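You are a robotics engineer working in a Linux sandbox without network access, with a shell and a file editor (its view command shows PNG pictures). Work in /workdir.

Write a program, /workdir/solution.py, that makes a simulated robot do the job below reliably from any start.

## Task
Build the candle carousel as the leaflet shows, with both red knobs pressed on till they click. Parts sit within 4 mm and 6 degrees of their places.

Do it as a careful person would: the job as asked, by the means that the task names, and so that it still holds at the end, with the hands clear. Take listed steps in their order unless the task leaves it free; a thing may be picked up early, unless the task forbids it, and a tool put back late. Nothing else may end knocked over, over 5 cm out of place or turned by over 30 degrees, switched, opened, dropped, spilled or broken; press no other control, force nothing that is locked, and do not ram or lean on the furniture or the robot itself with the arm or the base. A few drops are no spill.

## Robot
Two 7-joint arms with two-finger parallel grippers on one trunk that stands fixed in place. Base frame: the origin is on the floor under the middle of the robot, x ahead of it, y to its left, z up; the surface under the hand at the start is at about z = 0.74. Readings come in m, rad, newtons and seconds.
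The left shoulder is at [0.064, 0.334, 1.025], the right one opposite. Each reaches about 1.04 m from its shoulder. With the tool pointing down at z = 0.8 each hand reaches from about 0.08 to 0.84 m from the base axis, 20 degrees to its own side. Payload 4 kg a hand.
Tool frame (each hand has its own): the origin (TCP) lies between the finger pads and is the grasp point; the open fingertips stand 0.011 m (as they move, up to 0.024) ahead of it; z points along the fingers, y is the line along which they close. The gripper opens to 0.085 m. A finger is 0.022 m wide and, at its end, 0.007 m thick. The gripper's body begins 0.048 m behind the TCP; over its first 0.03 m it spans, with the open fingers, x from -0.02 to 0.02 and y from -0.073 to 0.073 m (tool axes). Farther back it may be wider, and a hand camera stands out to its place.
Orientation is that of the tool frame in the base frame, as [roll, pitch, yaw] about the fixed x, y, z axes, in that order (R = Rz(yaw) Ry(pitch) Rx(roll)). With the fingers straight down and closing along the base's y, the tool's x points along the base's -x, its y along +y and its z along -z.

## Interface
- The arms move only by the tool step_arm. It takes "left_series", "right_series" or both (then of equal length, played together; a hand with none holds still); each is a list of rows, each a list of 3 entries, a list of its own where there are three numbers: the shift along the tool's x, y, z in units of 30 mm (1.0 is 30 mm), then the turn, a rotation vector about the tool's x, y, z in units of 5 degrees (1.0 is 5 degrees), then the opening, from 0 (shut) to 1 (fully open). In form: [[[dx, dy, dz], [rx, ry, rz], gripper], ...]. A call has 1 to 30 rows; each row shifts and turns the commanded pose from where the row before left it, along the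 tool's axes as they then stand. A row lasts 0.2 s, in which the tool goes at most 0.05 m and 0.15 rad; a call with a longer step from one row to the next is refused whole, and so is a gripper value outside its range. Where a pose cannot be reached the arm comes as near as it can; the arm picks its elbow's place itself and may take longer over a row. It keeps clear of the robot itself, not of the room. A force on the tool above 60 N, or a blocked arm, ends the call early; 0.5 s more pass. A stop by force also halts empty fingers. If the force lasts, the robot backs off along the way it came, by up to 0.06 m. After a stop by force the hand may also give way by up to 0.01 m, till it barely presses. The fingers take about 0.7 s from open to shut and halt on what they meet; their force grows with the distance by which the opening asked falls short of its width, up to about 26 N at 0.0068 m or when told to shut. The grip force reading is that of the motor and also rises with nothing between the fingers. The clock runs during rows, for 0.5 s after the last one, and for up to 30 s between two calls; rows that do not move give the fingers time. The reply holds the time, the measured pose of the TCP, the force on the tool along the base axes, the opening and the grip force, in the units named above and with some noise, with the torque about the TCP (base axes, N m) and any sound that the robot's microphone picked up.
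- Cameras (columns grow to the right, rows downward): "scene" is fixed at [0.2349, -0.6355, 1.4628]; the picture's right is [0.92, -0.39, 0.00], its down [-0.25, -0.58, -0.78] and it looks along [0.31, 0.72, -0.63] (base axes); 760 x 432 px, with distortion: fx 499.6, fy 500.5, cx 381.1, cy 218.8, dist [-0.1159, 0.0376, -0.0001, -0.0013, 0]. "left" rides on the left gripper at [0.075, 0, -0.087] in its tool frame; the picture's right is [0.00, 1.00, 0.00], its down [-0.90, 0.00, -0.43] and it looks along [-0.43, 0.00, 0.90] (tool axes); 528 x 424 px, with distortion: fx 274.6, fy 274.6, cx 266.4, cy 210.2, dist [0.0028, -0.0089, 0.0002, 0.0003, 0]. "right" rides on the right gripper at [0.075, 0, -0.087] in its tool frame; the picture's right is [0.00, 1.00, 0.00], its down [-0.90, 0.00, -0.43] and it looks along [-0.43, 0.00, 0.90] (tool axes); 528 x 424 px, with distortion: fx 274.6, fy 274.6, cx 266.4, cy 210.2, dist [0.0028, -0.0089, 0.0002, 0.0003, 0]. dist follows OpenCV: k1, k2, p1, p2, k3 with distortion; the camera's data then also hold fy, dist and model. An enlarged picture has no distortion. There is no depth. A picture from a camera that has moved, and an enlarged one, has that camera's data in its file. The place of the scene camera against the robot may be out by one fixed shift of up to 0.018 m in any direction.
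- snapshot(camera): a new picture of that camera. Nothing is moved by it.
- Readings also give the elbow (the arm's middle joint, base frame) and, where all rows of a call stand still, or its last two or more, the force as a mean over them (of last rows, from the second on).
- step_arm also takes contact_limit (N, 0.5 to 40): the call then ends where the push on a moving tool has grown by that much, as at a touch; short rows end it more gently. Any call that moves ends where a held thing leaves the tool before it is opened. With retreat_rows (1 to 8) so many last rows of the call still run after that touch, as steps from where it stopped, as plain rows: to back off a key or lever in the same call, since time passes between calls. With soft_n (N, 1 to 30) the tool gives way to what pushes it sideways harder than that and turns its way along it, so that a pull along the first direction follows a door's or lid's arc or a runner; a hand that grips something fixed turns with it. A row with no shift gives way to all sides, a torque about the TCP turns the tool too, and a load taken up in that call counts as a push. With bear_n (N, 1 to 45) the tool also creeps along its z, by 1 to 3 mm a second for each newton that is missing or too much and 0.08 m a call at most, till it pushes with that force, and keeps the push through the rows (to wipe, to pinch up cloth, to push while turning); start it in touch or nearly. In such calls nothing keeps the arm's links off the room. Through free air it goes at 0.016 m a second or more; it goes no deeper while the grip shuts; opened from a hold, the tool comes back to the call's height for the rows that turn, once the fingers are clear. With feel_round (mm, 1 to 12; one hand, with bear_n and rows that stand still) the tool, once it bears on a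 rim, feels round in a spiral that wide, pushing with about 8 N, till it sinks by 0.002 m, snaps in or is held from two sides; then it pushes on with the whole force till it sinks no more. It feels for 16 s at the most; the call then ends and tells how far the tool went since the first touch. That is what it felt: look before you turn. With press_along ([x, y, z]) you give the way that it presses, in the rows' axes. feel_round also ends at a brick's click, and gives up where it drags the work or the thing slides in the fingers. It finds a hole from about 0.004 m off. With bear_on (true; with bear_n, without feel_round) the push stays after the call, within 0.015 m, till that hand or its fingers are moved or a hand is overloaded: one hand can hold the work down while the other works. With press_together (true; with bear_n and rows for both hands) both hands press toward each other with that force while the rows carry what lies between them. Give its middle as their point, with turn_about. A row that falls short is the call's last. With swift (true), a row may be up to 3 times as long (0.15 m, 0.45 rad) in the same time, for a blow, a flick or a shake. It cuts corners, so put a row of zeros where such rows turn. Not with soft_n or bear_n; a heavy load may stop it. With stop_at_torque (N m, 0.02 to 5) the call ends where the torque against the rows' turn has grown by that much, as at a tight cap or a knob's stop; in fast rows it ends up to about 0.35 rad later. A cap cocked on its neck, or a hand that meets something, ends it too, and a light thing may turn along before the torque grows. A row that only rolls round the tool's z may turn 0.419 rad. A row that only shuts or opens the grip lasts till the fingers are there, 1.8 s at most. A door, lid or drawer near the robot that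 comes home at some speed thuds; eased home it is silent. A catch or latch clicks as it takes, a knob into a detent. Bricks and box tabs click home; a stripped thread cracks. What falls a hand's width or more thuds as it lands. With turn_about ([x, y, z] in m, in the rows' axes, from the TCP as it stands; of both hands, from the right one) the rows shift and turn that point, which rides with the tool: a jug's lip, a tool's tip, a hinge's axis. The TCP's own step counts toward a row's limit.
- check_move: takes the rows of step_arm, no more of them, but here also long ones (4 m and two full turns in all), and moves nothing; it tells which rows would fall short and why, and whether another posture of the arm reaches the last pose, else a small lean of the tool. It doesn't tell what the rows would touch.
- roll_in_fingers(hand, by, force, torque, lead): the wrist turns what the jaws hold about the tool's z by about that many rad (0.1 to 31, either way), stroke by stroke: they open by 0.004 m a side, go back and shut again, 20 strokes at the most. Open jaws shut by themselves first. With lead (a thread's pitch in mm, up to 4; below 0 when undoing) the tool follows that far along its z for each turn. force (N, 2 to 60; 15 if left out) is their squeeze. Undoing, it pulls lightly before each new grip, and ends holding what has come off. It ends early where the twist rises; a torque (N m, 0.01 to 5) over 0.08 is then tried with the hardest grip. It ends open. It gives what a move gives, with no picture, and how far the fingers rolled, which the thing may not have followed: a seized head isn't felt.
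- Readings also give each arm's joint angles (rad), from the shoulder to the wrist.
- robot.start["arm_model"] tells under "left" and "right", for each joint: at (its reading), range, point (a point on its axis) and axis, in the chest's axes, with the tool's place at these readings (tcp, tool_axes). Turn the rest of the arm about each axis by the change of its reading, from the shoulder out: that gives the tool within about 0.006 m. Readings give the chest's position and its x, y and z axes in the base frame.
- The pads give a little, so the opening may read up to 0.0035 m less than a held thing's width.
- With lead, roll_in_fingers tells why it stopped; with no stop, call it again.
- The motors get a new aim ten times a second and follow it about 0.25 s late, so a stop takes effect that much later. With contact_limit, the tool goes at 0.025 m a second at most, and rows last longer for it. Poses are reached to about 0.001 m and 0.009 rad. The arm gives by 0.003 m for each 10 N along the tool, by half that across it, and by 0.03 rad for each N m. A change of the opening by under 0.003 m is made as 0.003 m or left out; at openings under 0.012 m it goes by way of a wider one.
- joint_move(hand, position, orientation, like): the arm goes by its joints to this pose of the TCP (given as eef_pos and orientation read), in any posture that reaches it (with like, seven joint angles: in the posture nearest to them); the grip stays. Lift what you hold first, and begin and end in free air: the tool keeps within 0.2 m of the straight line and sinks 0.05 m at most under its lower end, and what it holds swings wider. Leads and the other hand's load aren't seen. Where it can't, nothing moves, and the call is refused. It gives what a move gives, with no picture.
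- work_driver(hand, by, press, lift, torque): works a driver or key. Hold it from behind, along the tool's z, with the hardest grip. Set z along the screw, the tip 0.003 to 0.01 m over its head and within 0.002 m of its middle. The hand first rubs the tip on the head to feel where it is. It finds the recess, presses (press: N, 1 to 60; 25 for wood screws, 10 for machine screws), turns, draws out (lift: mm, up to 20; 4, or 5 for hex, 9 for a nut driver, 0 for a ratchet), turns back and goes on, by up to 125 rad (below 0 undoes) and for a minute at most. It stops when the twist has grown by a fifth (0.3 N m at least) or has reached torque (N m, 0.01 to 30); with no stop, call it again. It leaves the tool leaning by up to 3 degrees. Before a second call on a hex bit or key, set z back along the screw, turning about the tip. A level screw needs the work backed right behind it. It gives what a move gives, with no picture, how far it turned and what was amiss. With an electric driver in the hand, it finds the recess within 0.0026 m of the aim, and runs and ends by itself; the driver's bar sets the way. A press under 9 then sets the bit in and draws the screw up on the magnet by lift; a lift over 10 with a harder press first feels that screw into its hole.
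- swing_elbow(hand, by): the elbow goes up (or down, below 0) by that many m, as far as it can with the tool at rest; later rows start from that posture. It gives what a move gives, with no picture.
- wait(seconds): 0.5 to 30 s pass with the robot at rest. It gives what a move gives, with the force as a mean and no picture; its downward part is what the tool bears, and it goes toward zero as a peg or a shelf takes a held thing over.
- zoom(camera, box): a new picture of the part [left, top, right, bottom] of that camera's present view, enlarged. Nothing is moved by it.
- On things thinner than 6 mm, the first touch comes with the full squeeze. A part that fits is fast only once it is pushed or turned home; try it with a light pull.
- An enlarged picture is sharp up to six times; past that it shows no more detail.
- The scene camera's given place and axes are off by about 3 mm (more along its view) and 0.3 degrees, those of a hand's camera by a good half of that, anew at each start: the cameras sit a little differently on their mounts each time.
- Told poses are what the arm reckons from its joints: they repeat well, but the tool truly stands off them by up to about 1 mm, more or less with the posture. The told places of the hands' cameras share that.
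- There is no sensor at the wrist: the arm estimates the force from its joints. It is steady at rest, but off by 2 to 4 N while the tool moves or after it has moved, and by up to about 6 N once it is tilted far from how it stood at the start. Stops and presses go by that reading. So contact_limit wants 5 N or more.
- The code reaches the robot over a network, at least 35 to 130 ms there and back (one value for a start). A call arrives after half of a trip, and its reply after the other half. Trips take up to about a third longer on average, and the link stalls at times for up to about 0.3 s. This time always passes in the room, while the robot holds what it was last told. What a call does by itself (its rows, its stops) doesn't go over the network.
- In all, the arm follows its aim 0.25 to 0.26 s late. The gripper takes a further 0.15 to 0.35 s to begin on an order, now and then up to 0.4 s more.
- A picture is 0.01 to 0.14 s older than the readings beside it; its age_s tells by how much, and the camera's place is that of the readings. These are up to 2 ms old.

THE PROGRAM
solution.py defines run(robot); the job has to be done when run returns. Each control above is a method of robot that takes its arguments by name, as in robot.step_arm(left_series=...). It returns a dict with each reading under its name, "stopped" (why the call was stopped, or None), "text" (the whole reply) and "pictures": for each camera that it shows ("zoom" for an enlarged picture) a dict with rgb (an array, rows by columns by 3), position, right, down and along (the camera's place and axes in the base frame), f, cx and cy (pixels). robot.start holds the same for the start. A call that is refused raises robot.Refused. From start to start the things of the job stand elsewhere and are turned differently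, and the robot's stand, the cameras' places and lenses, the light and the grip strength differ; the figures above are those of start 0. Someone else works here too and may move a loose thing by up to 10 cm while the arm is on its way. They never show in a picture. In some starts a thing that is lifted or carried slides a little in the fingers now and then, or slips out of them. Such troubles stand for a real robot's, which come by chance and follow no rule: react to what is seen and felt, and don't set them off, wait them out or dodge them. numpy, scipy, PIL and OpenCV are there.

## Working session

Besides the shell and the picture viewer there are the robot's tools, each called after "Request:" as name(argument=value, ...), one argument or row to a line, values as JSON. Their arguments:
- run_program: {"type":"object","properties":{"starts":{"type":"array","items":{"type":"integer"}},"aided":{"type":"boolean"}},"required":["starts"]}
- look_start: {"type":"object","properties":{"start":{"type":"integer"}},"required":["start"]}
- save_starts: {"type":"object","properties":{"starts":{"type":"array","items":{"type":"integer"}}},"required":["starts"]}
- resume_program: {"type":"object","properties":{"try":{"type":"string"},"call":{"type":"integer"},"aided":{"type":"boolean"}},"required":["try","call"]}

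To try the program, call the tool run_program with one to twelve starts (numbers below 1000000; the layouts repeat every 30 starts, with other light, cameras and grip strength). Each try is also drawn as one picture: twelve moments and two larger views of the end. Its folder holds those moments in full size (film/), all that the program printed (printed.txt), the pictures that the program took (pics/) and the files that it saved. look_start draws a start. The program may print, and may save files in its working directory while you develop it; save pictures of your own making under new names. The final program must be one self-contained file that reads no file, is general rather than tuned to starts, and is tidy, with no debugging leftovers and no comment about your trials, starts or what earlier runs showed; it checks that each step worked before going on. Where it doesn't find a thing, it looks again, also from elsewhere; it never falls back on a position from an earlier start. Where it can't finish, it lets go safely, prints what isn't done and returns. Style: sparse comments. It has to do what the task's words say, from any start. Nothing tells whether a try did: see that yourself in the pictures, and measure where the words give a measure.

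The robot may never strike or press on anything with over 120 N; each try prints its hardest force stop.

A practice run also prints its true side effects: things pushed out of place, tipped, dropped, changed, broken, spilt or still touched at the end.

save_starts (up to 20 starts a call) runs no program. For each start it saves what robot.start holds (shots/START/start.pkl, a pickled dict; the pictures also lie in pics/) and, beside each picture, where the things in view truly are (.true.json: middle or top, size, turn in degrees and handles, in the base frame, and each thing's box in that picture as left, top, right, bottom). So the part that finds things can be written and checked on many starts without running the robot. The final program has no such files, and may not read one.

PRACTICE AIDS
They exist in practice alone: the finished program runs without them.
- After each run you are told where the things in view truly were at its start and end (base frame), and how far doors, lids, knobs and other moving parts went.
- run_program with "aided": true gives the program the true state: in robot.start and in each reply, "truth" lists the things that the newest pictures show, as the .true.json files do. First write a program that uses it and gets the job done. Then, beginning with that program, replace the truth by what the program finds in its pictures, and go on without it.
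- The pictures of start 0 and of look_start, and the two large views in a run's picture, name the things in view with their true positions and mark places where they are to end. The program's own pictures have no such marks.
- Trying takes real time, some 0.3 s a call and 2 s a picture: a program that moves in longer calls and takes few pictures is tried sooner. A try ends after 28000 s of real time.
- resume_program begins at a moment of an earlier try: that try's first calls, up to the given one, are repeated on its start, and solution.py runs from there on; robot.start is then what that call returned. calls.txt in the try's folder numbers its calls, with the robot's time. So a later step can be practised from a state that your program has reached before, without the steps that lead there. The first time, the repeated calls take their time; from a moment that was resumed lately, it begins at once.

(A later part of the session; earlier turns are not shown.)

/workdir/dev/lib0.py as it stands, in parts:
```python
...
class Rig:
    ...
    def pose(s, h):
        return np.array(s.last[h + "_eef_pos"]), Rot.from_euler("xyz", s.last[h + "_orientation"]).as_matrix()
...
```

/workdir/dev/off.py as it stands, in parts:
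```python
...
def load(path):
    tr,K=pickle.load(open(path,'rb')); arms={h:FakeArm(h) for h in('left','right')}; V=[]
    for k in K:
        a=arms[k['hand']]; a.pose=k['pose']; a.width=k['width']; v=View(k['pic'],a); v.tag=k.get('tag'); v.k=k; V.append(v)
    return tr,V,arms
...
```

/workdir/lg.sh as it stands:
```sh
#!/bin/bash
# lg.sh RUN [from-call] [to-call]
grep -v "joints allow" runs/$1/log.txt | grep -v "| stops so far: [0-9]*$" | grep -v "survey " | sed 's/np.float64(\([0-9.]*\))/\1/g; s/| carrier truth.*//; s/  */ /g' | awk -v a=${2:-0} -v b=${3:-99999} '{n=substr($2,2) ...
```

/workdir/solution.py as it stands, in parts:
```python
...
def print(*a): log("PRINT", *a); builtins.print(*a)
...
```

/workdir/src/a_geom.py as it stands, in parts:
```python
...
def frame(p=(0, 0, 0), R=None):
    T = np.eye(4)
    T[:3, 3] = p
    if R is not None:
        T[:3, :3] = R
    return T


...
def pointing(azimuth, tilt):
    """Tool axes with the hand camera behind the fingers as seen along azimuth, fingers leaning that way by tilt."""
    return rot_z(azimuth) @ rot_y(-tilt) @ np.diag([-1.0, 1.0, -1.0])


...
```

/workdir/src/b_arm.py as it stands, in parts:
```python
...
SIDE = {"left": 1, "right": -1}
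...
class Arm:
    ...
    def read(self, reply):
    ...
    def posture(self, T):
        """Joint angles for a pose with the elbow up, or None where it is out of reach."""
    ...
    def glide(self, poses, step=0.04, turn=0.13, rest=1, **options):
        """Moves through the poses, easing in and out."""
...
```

View /workdir/pics/a.png

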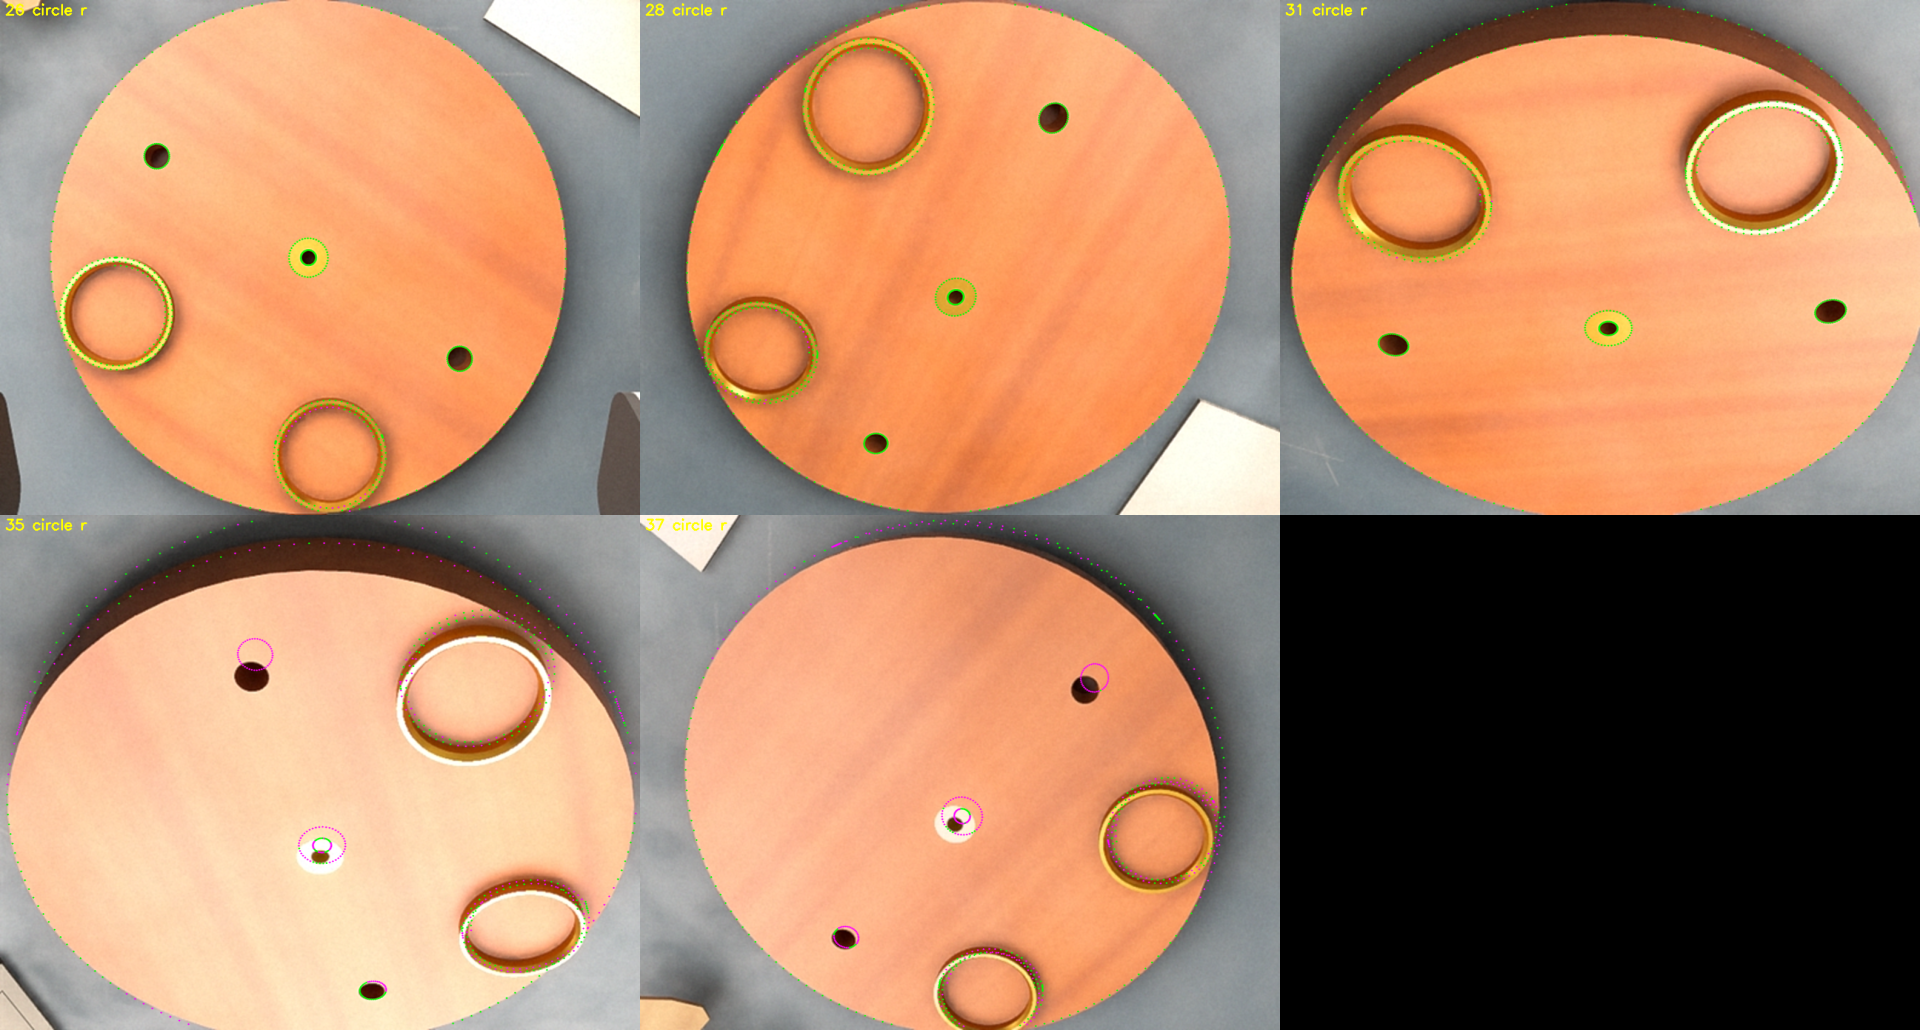

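```bash
cd /workdir && ./lg.sh 017_start34 | grep -n -E "PRINT|SURVEY|SEATED|RELAY|SLIDE|plan |FAKE|reply|!" | cut -c1-260 | head -120
```

```text
2: 4.7 #2 reply swing_elbow | left hand out of reach, approached as far as the arm can: row 1
3: 13.2 #5 reply swing_elbow | right hand out of reach, approached as far as the arm can: row 1
4: 109.3 #54 SURVEY changed: [] views 18
7: 109.3 #54 plan turntable right tilt 15 cost 0.06 goal 0 cpu 0.0
8: 109.3 #54 plan turntable left tilt 15 cost 0.06 goal 15 cpu 0.1
13: 143.4 #65 reply step_arm stopped in row 7 (left hand): the held thing left the tool; the commanded p | 
14: 143.4 #65 ! drive the turntable has slipped out of the fingers 
15: 143.4 #65 ! lower the turntable has slipped out of the fingers 
16: 143.4 #65 ! seat the turntable has slipped out of the fingers 
17: 143.4 #65 PRINT the turntable has slipped out of the fingers; going at it again
18: 162.7 #83 SURVEY changed: [('turntable', '[ 428.4 -156.1 739.9] 21')] views 27
19: 162.7 #83 plan turntable right tilt -0 cost 0.00 goal 0 cpu 0.0
20: 162.7 #83 plan turntable left tilt -0 cost 0.00 goal 2 cpu 0.2
30: 203.1 #105 SEATED turntable
34: 212.4 #112 plan snowman left tilt -0 cost 0.00 goal 0 cpu 0.0
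35: 212.4 #112 plan snowman left tilt 35 cost 0.48 goal 0 cpu 4.8
48: 257.6 #136 SEATED snowman
49: 257.6 #136 plan tree right tilt -0 cost 0.00 goal 0 cpu 0.0
50: 257.6 #136 plan tree right tilt 35 cost 0.49 goal 229 cpu 1.8
51: 257.6 #136 plan turntable left tilt -0 cost 0.13 goal 0 cpu 0.0
66: 315.3 #170 SEATED tree
67: 315.3 #170 plan turntable left tilt -0 cost 0.08 goal 0 cpu 0.0
73: 341.0 #184 plan tealight left tilt -0 cost 0.00 goal 0 cpu 0.0
74: 341.0 #184 plan tealight left tilt 15 cost 0.06 goal 5 cpu 0.2
84: 365.6 #204 SEATED tealight
85: 365.6 #204 plan tealight left tilt -0 cost 0.00 goal 0 cpu 0.0
86: 365.6 #204 plan tealight left tilt -0 cost 0.06 goal 7 cpu 0.5
96: 398.2 #226 SEATED tealight
97: 398.2 #226 plan pillar right tilt -0 cost 0.04 goal 0 cpu 0.1
98: 398.2 #226 plan pillar right tilt 35 cost 0.39 goal 7 cpu 0.1
103: 426.5 #239 reply step_arm fake drop | heard: thud / FAKE left the tool
104: 426.5 #239 ! drive the pillar has slipped out of the fingers 
105: 426.5 #239 ! lower the pillar has slipped out of the fingers 
106: 426.5 #239 ! seat the pillar has slipped out of the fingers 
107: 426.5 #239 PRINT the pillar has slipped out of the fingers; going at it again
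108: 447.8 #257 SURVEY changed: [('pillar', '[513. -55. 749.7] 90')] views 61
109: 447.8 #257 plan pillar right tilt 52 cost 0.81 goal 0 cpu 0.1
110: 447.8 #257 plan pillar left tilt 52 cost 1.00 goal 3 cpu 0.3
120: 494.0 #278 SEATED pillar
121: 494.0 #278 plan pillar right tilt -0 cost 0.04 goal 0 cpu 0.1
122: 494.0 #278 plan pillar right tilt -0 cost 0.06 goal 9 cpu 0.1
127: 518.7 #290 reply step_arm fake drop | heard: thud / FAKE left the tool
128: 518.7 #290 ! seat the pillar has slipped out of the fingers 
129: 518.7 #290 PRINT the pillar has slipped out of the fingers; going at it again
130: 538.8 #307 SURVEY changed: [('block', '[ 651. -216.1 740. ] 0'), ('pillar', '[ 475.4 -255.8 750.3] 91'), ('knob', '[ 416.8 -279.4 740. ] 0')] views 74
131: 538.8 #307 plan pillar right tilt 90 cost 2.03 goal 0 cpu 0.0
132: 538.8 #307 plan pillar right tilt 90 cost 2.57 goal 11 cpu 0.1
137: 569.0 #319 reply step_arm stopped in row 6 (right hand): the held thing left the tool; the commanded | 
138: 569.0 #319 ! drive the pillar has slipped out of the fingers 
139: 569.0 #319 ! lower the pillar has slipped out of the fingers 
140: 569.0 #319 ! seat the pillar has slipped out of the fingers 
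141: 569.0 #319 PRINT the pillar has slipped out of the fingers; going at it again
142: 584.9 #334 SURVEY changed: [('pillar', '[ 500.5 -290.8 750.1] 91')] views 83
143: 584.9 #334 plan pillar right tilt 90 cost 2.02 goal 0 cpu 0.0
144: 584.9 #334 plan pillar right tilt -90 cost 2.91 goal 4 cpu 0.0
154: 634.3 #356 SEATED pillar
155: 634.3 #356 plan bridge left tilt -0 cost 0.00 goal 0 cpu 0.0
156: 634.3 #356 plan bridge left tilt -0 cost 0.09 goal 1 cpu 0.0
157: 643.1 #359 reply step_arm | left hand out of reach, approached as far as the arm can: row 8 (row 8: joint 6, 7 at its end (1 is at the shoulder); short by 0.002 m and 0.07 rad)
158: 643.9 #360 reply step_arm | left hand out of reach, approached as far as the arm can: row 1 (row 1: joint 6, 7 at its end (1 is at the shoulder); short by 0.004 m and 0.017 rad)
159: 643.9 #360 ! drive the left hand falls short of its place 
160: 643.9 #360 ! grasp the left hand falls short of its place 
161: 643.9 #360 ! seat the left hand falls short of its place 
162: 643.9 #360 PRINT the left hand falls short of its place; going at it again
163: 643.9 #360 plan bridge left tilt -0 cost 0.00 goal 0 cpu 0.0
164: 643.9 #360 plan bridge left tilt -0 cost 0.09 goal 1 cpu 0.0
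166: 655.6 #367 ! confirm the bridge is not where it was expected [0.05, 0.07, 0.96, 0.96]
167: 655.6 #367 ! grasp the bridge is not where it was expected 
168: 655.6 #367 ! seat the bridge is not where it was expected 
169: 655.6 #367 PRINT the bridge is not where it was expected; going at it again
170: 655.6 #367 plan bridge left tilt -0 cost 0.00 goal 0 cpu 0.0
171: 655.6 #367 plan bridge left tilt -0 cost 0.77 goal 1 cpu 0.0
172: 660.2 #368 reply step_arm | left hand out of reach, approached as far as the arm can: row 17 (row 17: joint 6, 7 at its end (1 is at the shoulder); short by 0.002 m and 0.122 rad)
173: 660.9 #369 reply step_arm | left hand out of reach, approached as far as the arm can: row 1 (row 1: joint 6, 7 at its end (1 is at the shoulder); short by 0.003 m and 0.017 rad)
174: 660.9 #369 ! drive the left hand falls short of its place 
175: 660.9 #369 ! grasp the left hand falls short of its place 
176: 660.9 #369 ! seat the left hand falls short of its place 
177: 660.9 #369 PRINT the left hand falls short of its place; going at it again
178: 660.9 #369 plan bridge left tilt -0 cost 0.00 goal 0 cpu 0.0
179: 660.9 #369 plan bridge left tilt -0 cost 0.77 goal 1 cpu 0.0
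189: 695.1 #390 SEATED bridge
190: 695.1 #390 plan knob right tilt -0 cost 0.00 goal 0 cpu 0.0
191: 695.1 #390 plan knob left tilt 15 cost 0.06 goal 9 cpu 0.1
201: 723.8 #410 SEATED knob
203: 738.4 #419 reply step_arm | heard: snap
205: 741.7 #421 plan knob right tilt 15 cost 0.06 goal 0 cpu 0.0
206: 741.7 #421 plan knob left tilt 15 cost 0.06 goal 8 cpu 0.1
216: 770.0 #441 SEATED knob
217: 777.2 #443 reply step_arm | left hand out of reach, approached as far as the arm can: row 20 (row 20: joint 6, 7 at its end (1 is at the shoulder); short by 0.001 m and 0.052 rad)
218: 778.3 #444 reply step_arm | left hand out of reach, approached as far as the arm can: row 2 (row 2: joint 6, 7 at its end (1 is at the shoulder); short by 0.019 m and 0.052 rad)
219: 778.3 #444 ! drive the left hand falls short of its place 
220: 778.3 #444 PRINT the left hand falls short of its place; going at it again
221: 781.1 #446 reply step_arm | left hand out of reach, approached as far as the arm can: row 2 (row 2: joint 6, 7 at its end (1 is at the shoulder); short by 0.001 m and 0.087 rad)
222: 782.0 #447 reply step_arm | left hand out of reach, approached as far as the arm can: row 2 (row 2: joint 6, 7 at its end (1 is at the shoulder); short by 0.004 m and 0.07 rad)
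223: 782.0 #447 ! drive the left hand falls short of its place 
224: 782.0 #447 PRINT the left hand falls short of its place; going at it again
225: 784.4 #449 reply step_arm | left hand out of reach, approached as far as the arm can: row 2 (row 2: joint 6, 7 at its end (1 is at the shoulder); short by 0.001 m and 0.087 rad)
226: 785.4 #450 reply step_arm | left hand out of reach, approached as far as the arm can: row 2 (row 2: joint 6, 7 at its end (1 is at the shoulder); short by 0.004 m and 0.07 rad)
227: 785.4 #450 ! drive the left hand falls short of its place 
228: 785.4 #450 PRINT the left hand falls short of its place; going at it again
229: 787.8 #452 reply step_arm | left hand out of reach, approached as far as the arm can: row 2 (row 2: joint 6, 7 at its end (1 is at the shoulder); short by 0.002 m and 0.087 rad)
230: 788.7 #453 reply step_arm | left hand out of reach, approached as far as the arm can: row 2 (row 2: joint 6, 7 at its end (1 is at the shoulder); short by 0.004 m and 0.07 rad)
231: 788.7 #453 ! drive the left hand falls short of its place 
232: 788.7 #453 PRINT the left hand falls short of its place; going at it again
233: 791.1 #455 reply step_arm | left hand out of reach, approached as far as the arm can: row 2 (row 2: joint 6, 7 at its end (1 is at the shoulder); short by 0.002 m and 0.07 rad)
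234: 792.0 #456 reply step_arm | left hand out of reach, approached as far as the arm can: row 2 (row 2: joint 6, 7 at its end (1 is at the shoulder); short by 0.005 m and 0.07 rad)
235: 792.0 #456 ! drive the left hand falls short of its place 
236: 792.0 #456 PRINT the left hand falls short of its place; going at it again
237: 794.5 #458 reply step_arm | left hand out of reach, approached as far as the arm can: row 2 (row 2: joint 6, 7 at its end (1 is at the shoulder); short by 0.002 m and 0.07 rad)
238: 795.4 #459 reply step_arm | left hand out of reach, approached as far as the arm can: row 2 (row 2: joint 6, 7 at its end (1 is at the shoulder); short by 0.002 m and 0.087 rad)
239: 795.4 #459 ! drive the left hand falls short of its place 
240: 795.4 #459 PRINT the left hand falls short of its place; going at it again
241: 797.9 #461 reply step_arm | left hand out of reach, approached as far as the arm can: row 2 (row 2: joint 6, 7 at its end (1 is at the shoulder); short by 0.002 m and 0.07 rad)
242: 798.8 #462 reply step_arm | left hand out of reach, approached as far as the arm can: row 2 (row 2: joint 6, 7 at its end (1 is at the shoulder); short by 0.002 m and 0.087 rad)
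243: 798.8 #462 ! drive the left hand falls short of its place 
244: 798.8 #462 PRINT the left hand falls short of its place; going at it again
245: 801.2 #464 reply step_arm | left hand out of reach, approached as far as the arm can: row 2 (row 2: joint 6, 7 at its end (1 is at the shoulder); short by 0.002 m and 0.07 rad)
246: 802.2 #465 reply step_arm | left hand out of reach, approached as far as the arm can: row 2 (row 2: joint 6, 7 at its end (1 is at the shoulder); short by 0.002 m and 0.087 rad)
247: 802.2 #465 ! drive the left hand falls short of its place 
248: 802.2 #465 PRINT the left hand falls short of its place; going at it again
```

View /workdir/runs/017_start34/film.png

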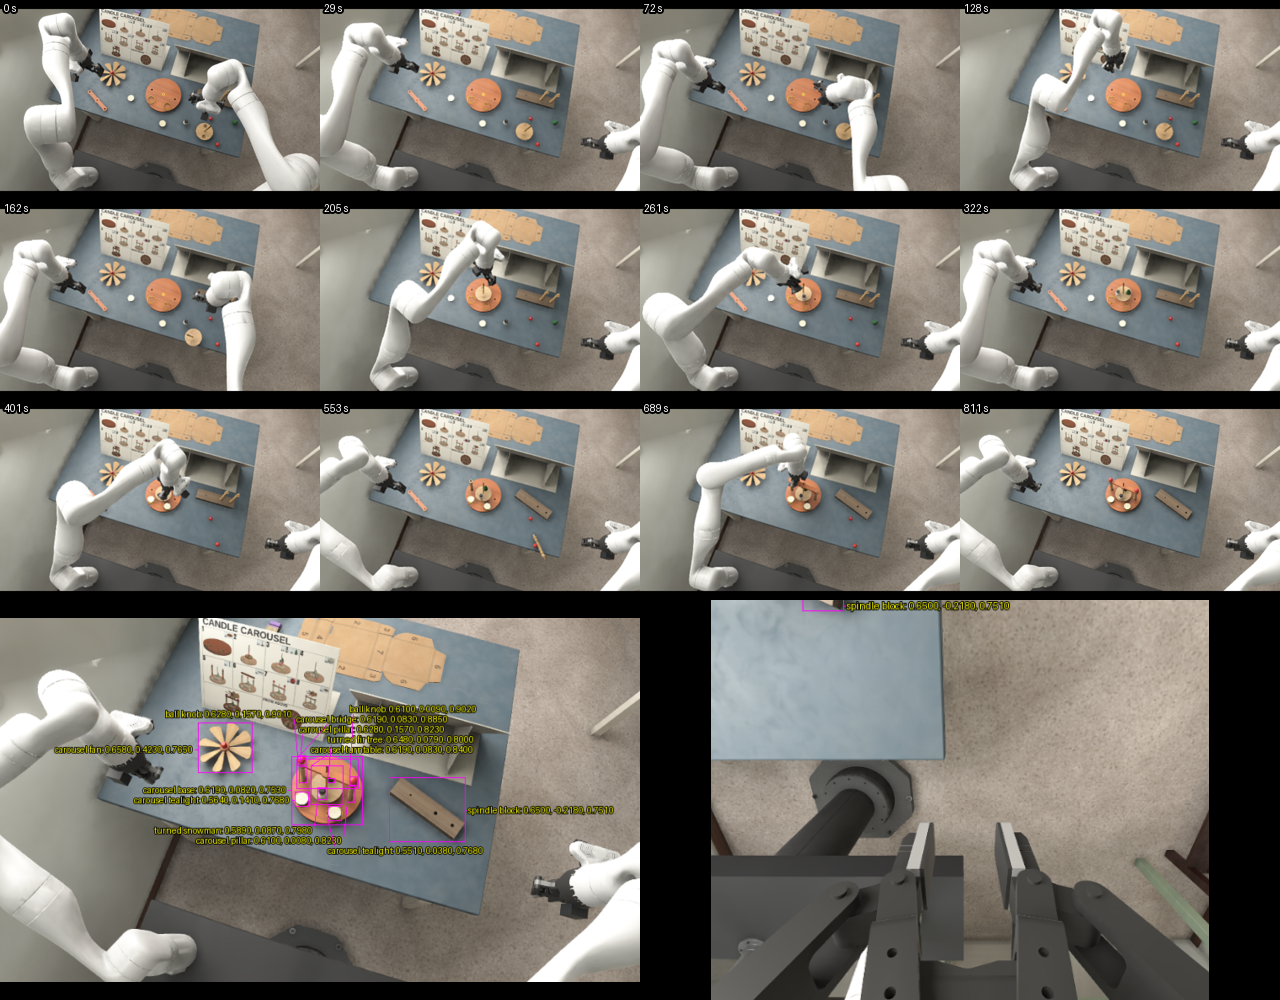

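```bash
cd /workdir && ls runs/017_start34 && head -5 runs/017_start34/calls.txt | cut -c1-300; sed -n '355,362p;441,447p' runs/017_start34/calls.txt | cut -c1-250; ./lg.sh 017_start34 278 310
```

```text
calls.txt
film
film.png
keep.pkl
log.txt
pics
printed.txt
solution.py
1 3.4 s step_arm
2 4.7 s swing_elbow
3 8.6 s step_arm
4 11.8 s step_arm
5 13.2 s swing_elbow
355 634.3 s step_arm
356 634.3 s zoom
357 636.1 s step_arm
358 641.0 s step_arm
359 643.1 s step_arm
360 643.9 s step_arm
361 648.1 s step_arm
362 650.4 s step_arm
441 770.1 s zoom
442 772.2 s step_arm
443 777.2 s step_arm
444 778.3 s step_arm
445 779.9 s step_arm
446 781.1 s step_arm
447 782.0 s step_arm
 494.0 #278 confirm pillar 0.95 moved [ 0.4 -0.2 0.1] 0.0 deg truth d[1. 2.8 0.6] tilt 0.0/0 yaw -52/108
 494.0 #278 SEATED pillar
 494.0 #278 plan pillar right tilt -0 cost 0.04 goal 0 cpu 0.1
 494.0 #278 plan pillar right tilt -0 cost 0.06 goal 9 cpu 0.1
 508.8 #284 confirm pillar 0.91 moved [-0.2 0.3 0. ] 0.0 deg truth d[0.7 2.8 0.5] tilt 0.0/0 yaw 0/-90
 512.7 #286 creep False off [ 0. 0.6 -0.5] dF [0.2 1.1 0.6]
 513.9 #287 creep False off [ 0.3 0.5 -0.2] dF [-0.4 -0.1 -1.2]
 515.0 #288 jaws 0.0 -> 18.7 grip 33.0 dF [-0.1 0. 0.2]
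 518.7 #290 reply step_arm fake drop | heard: thud / FAKE left the tool
 518.7 #290 ! seat the pillar has slipped out of the fingers 
 518.7 #290 PRINT the pillar has slipped out of the fingers; going at it again
 538.8 #307 SURVEY changed: [('block', '[ 651. -216.1 740. ] 0'), ('pillar', '[ 475.4 -255.8 750.3] 91'), ('knob', '[ 416.8 -279.4 740. ] 0')] views 74
 538.8 #307 plan pillar right tilt 90 cost 2.03 goal 0 cpu 0.0
 538.8 #307 plan pillar right tilt 90 cost 2.57 goal 11 cpu 0.1
```

```bash
cd /workdir && cat > dev/x_post.py <<'E'

def run(robot):
    np.set_printoptions(precision=2, suppress=True, linewidth=200)
    for n in SIDE:
        a = Arm(robot, n); a.opening = a.width
        print(n, a.pose[:3, 3], a.joints, a.posture(a.pose), robot.start[n + "_elbow"])
    a = Arm(robot, "left"); a.opening = a.width
    for _ in range(2):
        r = robot.swing_elbow(hand="left", by=0.3); a.read(r)
        print(a.pose[:3, 3], a.joints, a.posture(a.pose), r["left_elbow"], r["text"][-200:])
E
cat src/a_geom.py src/b_arm.py dev/x_post.py > solution.py
```

```text
(no output)
```

Request:
resume_program(
  try="017_start34",
  call=358,
)

```text
start 34: the program ran to its end; ended at 644 s after 2 calls; force stops 0; side effects: none; picture: runs/018_start34/film.png
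truly, at the start (base frame, m): carousel base middle [0.619, 0.082, 0.753], turned -97.0 degrees; carousel turntable middle [0.473, -0.202, 0.832], turned 95.0 degrees; turned fir tree middle [0.574, -0.364, 0.771], turned -152.0 degrees; turned snowman middle [0.493, -0.088, 0.769], turned 112.0 degrees; carousel pillar middle [0.687, -0.255, 0.825], turned -90.0 degrees; carousel pillar middle [0.687, -0.315, 0.825], turned -90.0 degrees; carousel bridge middle [0.472, 0.454, 0.745], turned 61.0 degrees; carousel fan middle [0.658, 0.423, 0.765], turned -88.0 degrees; carousel tealight middle [0.543, 0.261, 0.748], turned -43.0 degrees; carousel tealight middle [0.451, 0.037, 0.748], turned 17.0 degrees; ball knob middle [0.425, -0.294, 0.751], turned -6.0 degrees; ball knob middle [0.559, -0.223, 0.751], turned -64.0 degrees; spindle block middle [0.687, -0.225, 0.751], turned -90.0 degrees; box leaflet middle [0.861, -0.13, 0.873], turned 90.0 degrees; carousel leaflet middle [0.874, 0.349, 0.873], turned -91.0 degrees
truly, at the end (base frame, m): carousel base middle [0.619, 0.082, 0.753], turned -97.0 degrees; carousel turntable middle [0.619, 0.083, 0.84], turned 82.0 degrees; turned fir tree middle [0.648, 0.079, 0.8], turned -54.0 degrees; turned snowman middle [0.589, 0.087, 0.798], turned -97.0 degrees; carousel pillar middle [0.628, 0.157, 0.823], turned 108.0 degrees; carousel pillar middle [0.61, 0.008, 0.823], turned 68.0 degrees; carousel bridge middle [0.472, 0.454, 0.745], turned 61.0 degrees; carousel fan middle [0.658, 0.423, 0.765], turned -88.0 degrees; carousel tealight middle [0.564, 0.141, 0.768], turned -68.0 degrees; carousel tealight middle [0.551, 0.038, 0.768], turned 26.0 degrees; ball knob middle [0.415, -0.28, 0.751], turned -4.0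 degrees; ball knob middle [0.559, -0.223, 0.751], turned -64.0 degrees; spindle block middle [0.65, -0.218, 0.751], turned -112.0 degrees
truly, parts that move: brown pizza box right back ear turns from 90 (shut) to 0 (open) degrees: 0 at the start, 0 to 0 on the way, 0 at the end
left [0.43 0.46 1.03] [-1.14  0.97 -1.89  1.64 -2.21 -1.79  2.47] [-0.33  0.22  0.    1.66 -0.    1.26  0.33] [0.1908, 0.6493, 1.2662]
right [ 0.43 -0.46  1.03] [ 0.42  0.32  1.04  1.68 -0.29  1.31  0.67] [-0.35  0.23 -0.    1.65 -0.    1.26  0.35] [0.1901, -0.2811, 1.4221]
[0.43 0.46 1.03] [-1.17  0.49 -1.26  1.64 -2.67 -1.37  2.98] [-0.33  0.22  0.    1.66 -0.    1.26  0.33] [0.1259, 0.51, 1.3999]  angles: [0.426, 0.321, 1.04, 1.681, -0.288, 1.307, 0.67]
right_elbow: [0.1889, -0.281, 1.422]
chest position: [0.0001, -0.0001, 1.0248]
chest axes: [[1.0, 0.0, 0.0], [0.0, 1.0, 0.0], [0.0, 0.0, 1.0]]
[0.43 0.46 1.03] [-1.15  0.45 -1.19  1.64 -2.72 -1.35  3.03] [-0.33  0.22  0.    1.66 -0.    1.26  0.33] [0.125, 0.496, 1.4062]  angles: [0.426, 0.321, 1.04, 1.681, -0.288, 1.307, 0.67]
right_elbow: [0.1889, -0.281, 1.422]
chest position: [0.0001, -0.0001, 1.0248]
chest axes: [[1.0, 0.0, 0.0], [0.0, 1.0, 0.0], [0.0, 0.0, 1.0]]
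```

```bash
cd /workdir && cat > dev/x_post.py <<'E'

def run(robot):
    np.set_printoptions(precision=2, suppress=True, linewidth=200)
    a = Arm(robot, "left"); a.opening = a.width
    T = frame([0.45, 0.33, 1.08], pointing(math.pi, 0))
    a.glide([T]); print(a.pose[:3, 3], a.joints, a.posture(T))
    for G in (T, frame([0.5, 0.2, 1.08], pointing(math.pi, 0)), frame([0.65, 0.3, 1.15], pointing(math.pi, -0.8)), frame([0.8, 0.3, 1.25], pointing(math.pi, -1.3)), T):
        try:
            r = robot.joint_move(hand="left", position=G[:3, 3].tolist(), orientation=Rotation.from_matrix(G[:3, :3]).as_euler("xyz").tolist(), like=a.posture(G).tolist())
            a.read(r); print(r["clock"], a.pose[:3, 3], a.joints, a.posture(G), r["left_elbow"], r["stopped"], [l for l in r["text"].split("\n") if not l.startswith(("left_", "right_", "chest", "clock"))])
        except robot.Refused as e:
            print("refused", e)
E
cat src/a_geom.py src/b_arm.py dev/x_post.py > solution.py
```

```text
(no output)
```

Request:
resume_program(
  try="017_start34",
  call=358,
)

```text
start 34: the program crashed; ended at 641 s after 1 calls; force stops 0; side effects: none; picture: runs/019_start34/film.png
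truly, at the start (base frame, m): carousel base middle [0.619, 0.082, 0.753], turned -97.0 degrees; carousel turntable middle [0.473, -0.202, 0.832], turned 95.0 degrees; turned fir tree middle [0.574, -0.364, 0.771], turned -152.0 degrees; turned snowman middle [0.493, -0.088, 0.769], turned 112.0 degrees; carousel pillar middle [0.687, -0.255, 0.825], turned -90.0 degrees; carousel pillar middle [0.687, -0.315, 0.825], turned -90.0 degrees; carousel bridge middle [0.472, 0.454, 0.745], turned 61.0 degrees; carousel fan middle [0.658, 0.423, 0.765], turned -88.0 degrees; carousel tealight middle [0.543, 0.261, 0.748], turned -43.0 degrees; carousel tealight middle [0.451, 0.037, 0.748], turned 17.0 degrees; ball knob middle [0.425, -0.294, 0.751], turned -6.0 degrees; ball knob middle [0.559, -0.223, 0.751], turned -64.0 degrees; spindle block middle [0.687, -0.225, 0.751], turned -90.0 degrees; box leaflet middle [0.861, -0.13, 0.873], turned 90.0 degrees; carousel leaflet middle [0.874, 0.349, 0.873], turned -91.0 degrees
truly, at the end (base frame, m): carousel base middle [0.619, 0.082, 0.753], turned -97.0 degrees; carousel turntable middle [0.619, 0.083, 0.84], turned 82.0 degrees; turned fir tree middle [0.648, 0.079, 0.8], turned -54.0 degrees; turned snowman middle [0.589, 0.087, 0.798], turned -97.0 degrees; carousel pillar middle [0.628, 0.157, 0.823], turned 108.0 degrees; carousel pillar middle [0.61, 0.008, 0.823], turned 68.0 degrees; carousel bridge middle [0.472, 0.454, 0.745], turned 61.0 degrees; carousel fan middle [0.658, 0.423, 0.765], turned -88.0 degrees; carousel tealight middle [0.564, 0.141, 0.768], turned -68.0 degrees; carousel tealight middle [0.551, 0.038, 0.768], turned 26.0 degrees; ball knob middle [0.415, -0.28, 0.751], turned -4.0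 degrees; ball knob middle [0.559, -0.223, 0.751], turned -64.0 degrees; spindle block middle [0.65, -0.218, 0.751], turned -112.0 degrees
Traceback (most recent call last):
  File "solution.py", line 253, in play
    reply = self.robot.step_arm(**{self.name + "_series": rows}, **options)
Refused: 1.0035294117647058 is not a number from 0 to 1

During handling of the above exception, another exception occurred:

Traceback (most recent call last):
  File "solution.py", line 343, in run
    a.glide([T]); print(a.pose[:3, 3], a.joints, a.posture(T))
    ~~~~~~~^^^^^
  File "solution.py", line 277, in glide
    return self.play(path + [path[-1]] * rest, **options)
           ~~~~~~~~~^^^^^^^^^^^^^^^^^^^^^^^^^^^^^^^^^^^^^
  File "solution.py", line 255, in play
    raise Trouble(f"a move was refused: {refusal}")
<run_path>.Trouble: a move was refused: 1.0035294117647058 is not a number from 0 to 1
```

```bash
cd /workdir && sed -i 's/; a.opening = a.width//' dev/x_post.py && cat src/a_geom.py src/b_arm.py dev/x_post.py > solution.py
```

```text
(no output)
```

Request:
resume_program(
  try="017_start34",
  call=358,
)

```text
start 34: the program ran to its end; ended at 673 s after 6 calls; force stops 0; side effects: none; picture: runs/020_start34/film.png
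truly, at the start (base frame, m): carousel base middle [0.619, 0.082, 0.753], turned -97.0 degrees; carousel turntable middle [0.473, -0.202, 0.832], turned 95.0 degrees; turned fir tree middle [0.574, -0.364, 0.771], turned -152.0 degrees; turned snowman middle [0.493, -0.088, 0.769], turned 112.0 degrees; carousel pillar middle [0.687, -0.255, 0.825], turned -90.0 degrees; carousel pillar middle [0.687, -0.315, 0.825], turned -90.0 degrees; carousel bridge middle [0.472, 0.454, 0.745], turned 61.0 degrees; carousel fan middle [0.658, 0.423, 0.765], turned -88.0 degrees; carousel tealight middle [0.543, 0.261, 0.748], turned -43.0 degrees; carousel tealight middle [0.451, 0.037, 0.748], turned 17.0 degrees; ball knob middle [0.425, -0.294, 0.751], turned -6.0 degrees; ball knob middle [0.559, -0.223, 0.751], turned -64.0 degrees; spindle block middle [0.687, -0.225, 0.751], turned -90.0 degrees; box leaflet middle [0.861, -0.13, 0.873], turned 90.0 degrees; carousel leaflet middle [0.874, 0.349, 0.873], turned -91.0 degrees
truly, at the end (base frame, m): carousel base middle [0.619, 0.082, 0.753], turned -97.0 degrees; carousel turntable middle [0.619, 0.083, 0.84], turned 82.0 degrees; turned fir tree middle [0.648, 0.079, 0.8], turned -54.0 degrees; turned snowman middle [0.589, 0.087, 0.798], turned -97.0 degrees; carousel pillar middle [0.628, 0.157, 0.823], turned 108.0 degrees; carousel pillar middle [0.61, 0.008, 0.823], turned 68.0 degrees; carousel bridge middle [0.472, 0.454, 0.745], turned 61.0 degrees; carousel fan middle [0.658, 0.423, 0.765], turned -88.0 degrees; carousel tealight middle [0.564, 0.141, 0.768], turned -68.0 degrees; carousel tealight middle [0.551, 0.038, 0.768], turned 26.0 degrees; ball knob middle [0.415, -0.28, 0.751], turned -4.0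 degrees; ball knob middle [0.559, -0.223, 0.751], turned -64.0 degrees; spindle block middle [0.65, -0.218, 0.751], turned -112.0 degrees
[0.45 0.33 1.08] [-0.83  0.82 -1.81  1.51 -2.33 -1.79  2.28] [-0.    0.19  0.    1.53  0.    1.42  0.  ]
656.3 [0.45 0.33 1.08] [-0.02  0.19 -0.02  1.53  0.    1.42 -0.  ] [-0.    0.19  0.    1.53  0.    1.42  0.  ] [0.141, 0.337, 1.4381] None []
657.8 [0.5  0.2  1.08] [ 0.27  0.36 -0.03  1.31  0.01  1.48 -0.29] [ 0.29  0.35  0.    1.31  0.    1.48 -0.29] [0.2041, 0.2958, 1.419] None []
661.3 [0.65 0.3  1.15] [ 0.11  0.15  0.04  1.66  0.09  0.54 -0.13] [ 0.08  0.15  0.    1.66  0.11  0.53 -0.16] [0.124, 0.328, 1.441] None []
666.9 [0.8  0.3  1.25] [ 0.08  0.34  0.02  1.51  1.69  0.06 -1.71] [ 0.07  0.34  0.    1.52  1.8   0.07 -1.82] [0.2011, 0.3239, 1.421] None []
672.8 [0.45 0.33 1.08] [-0.02  0.19 -0.03  1.53  0.01  1.42 -0.  ] [-0.    0.19  0.    1.53  0.    1.42  0.  ] [0.139, 0.337, 1.4381] None []
```

View /workdir/runs/020_start34/film.png

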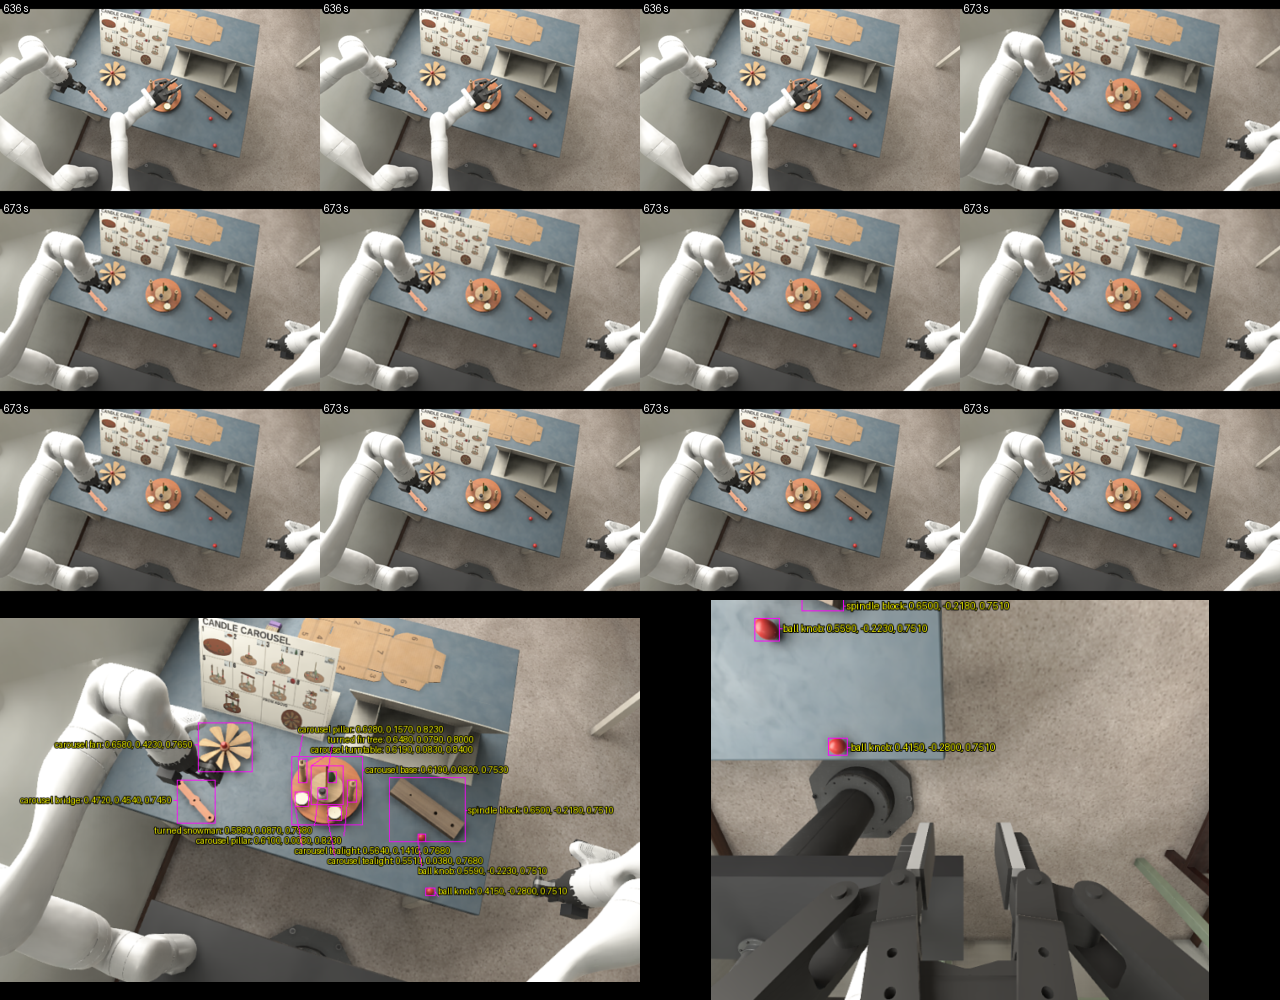

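```bash
cd /workdir && python3 - <<'E'
import pickle, numpy as np
s=pickle.load(open('shots/0/start.pkl','rb')) if __import__('os').path.exists('shots/0/start.pkl') else None
import glob; print(glob.glob('shots/*')[:30])
s=pickle.load(open(glob.glob('shots/*/start.pkl')[0],'rb'))
print(s['arm_model']['left'])
E
```

```text
['shots/3', 'shots/8', 'shots/5', 'shots/17', 'shots/9', 'shots/2', 'shots/11', 'shots/13', 'shots/6', 'shots/14', 'shots/19', 'shots/7', 'shots/0', 'shots/10', 'shots/18', 'shots/15', 'shots/12', 'shots/16', 'shots/4', 'shots/1']
{'at': [-0.19583, 0.49323, -0.73688, 1.46747, 0.33528, 1.3097, 2.57192], 'range': [[-3.05433, 3.05433], [-2.19911, 2.19911], [-3.05433, 3.05433], [0.03491, 2.53073], [-3.05433, 3.05433], [-2.04204, 2.04204], [-3.05433, 3.05433]], 'point': [[0.06, 0.33, -0.1284], [0.059, 0.3353, 0.0], [0.1554, 0.3609, 0.1853], [0.2504, 0.3749, 0.3726], [0.4173, 0.2612, 0.3209], [0.5035, 0.206, 0.2936], [0.5034, 0.2058, 0.1261]], 'axis': [[0.0, 0.0, -1.0], [-0.1946, 0.9809, 0.0], [0.4644, 0.0921, 0.8808], [0.4364, 0.8416, -0.3182], [0.8144, -0.5198, -0.258], [0.538, 0.843, -0.0004], [-0.0001, -0.0004, -1.0]], 'slides': [False, False, False, False, False, False, False], 'tcp': [0.5034, 0.2057, -0.0159], 'tool_axes': [[-1.0, -0.0017, 0.0001], [-0.0017, 1.0, -0.0004], [-0.0001, -0.0004, -1.0]]}
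```

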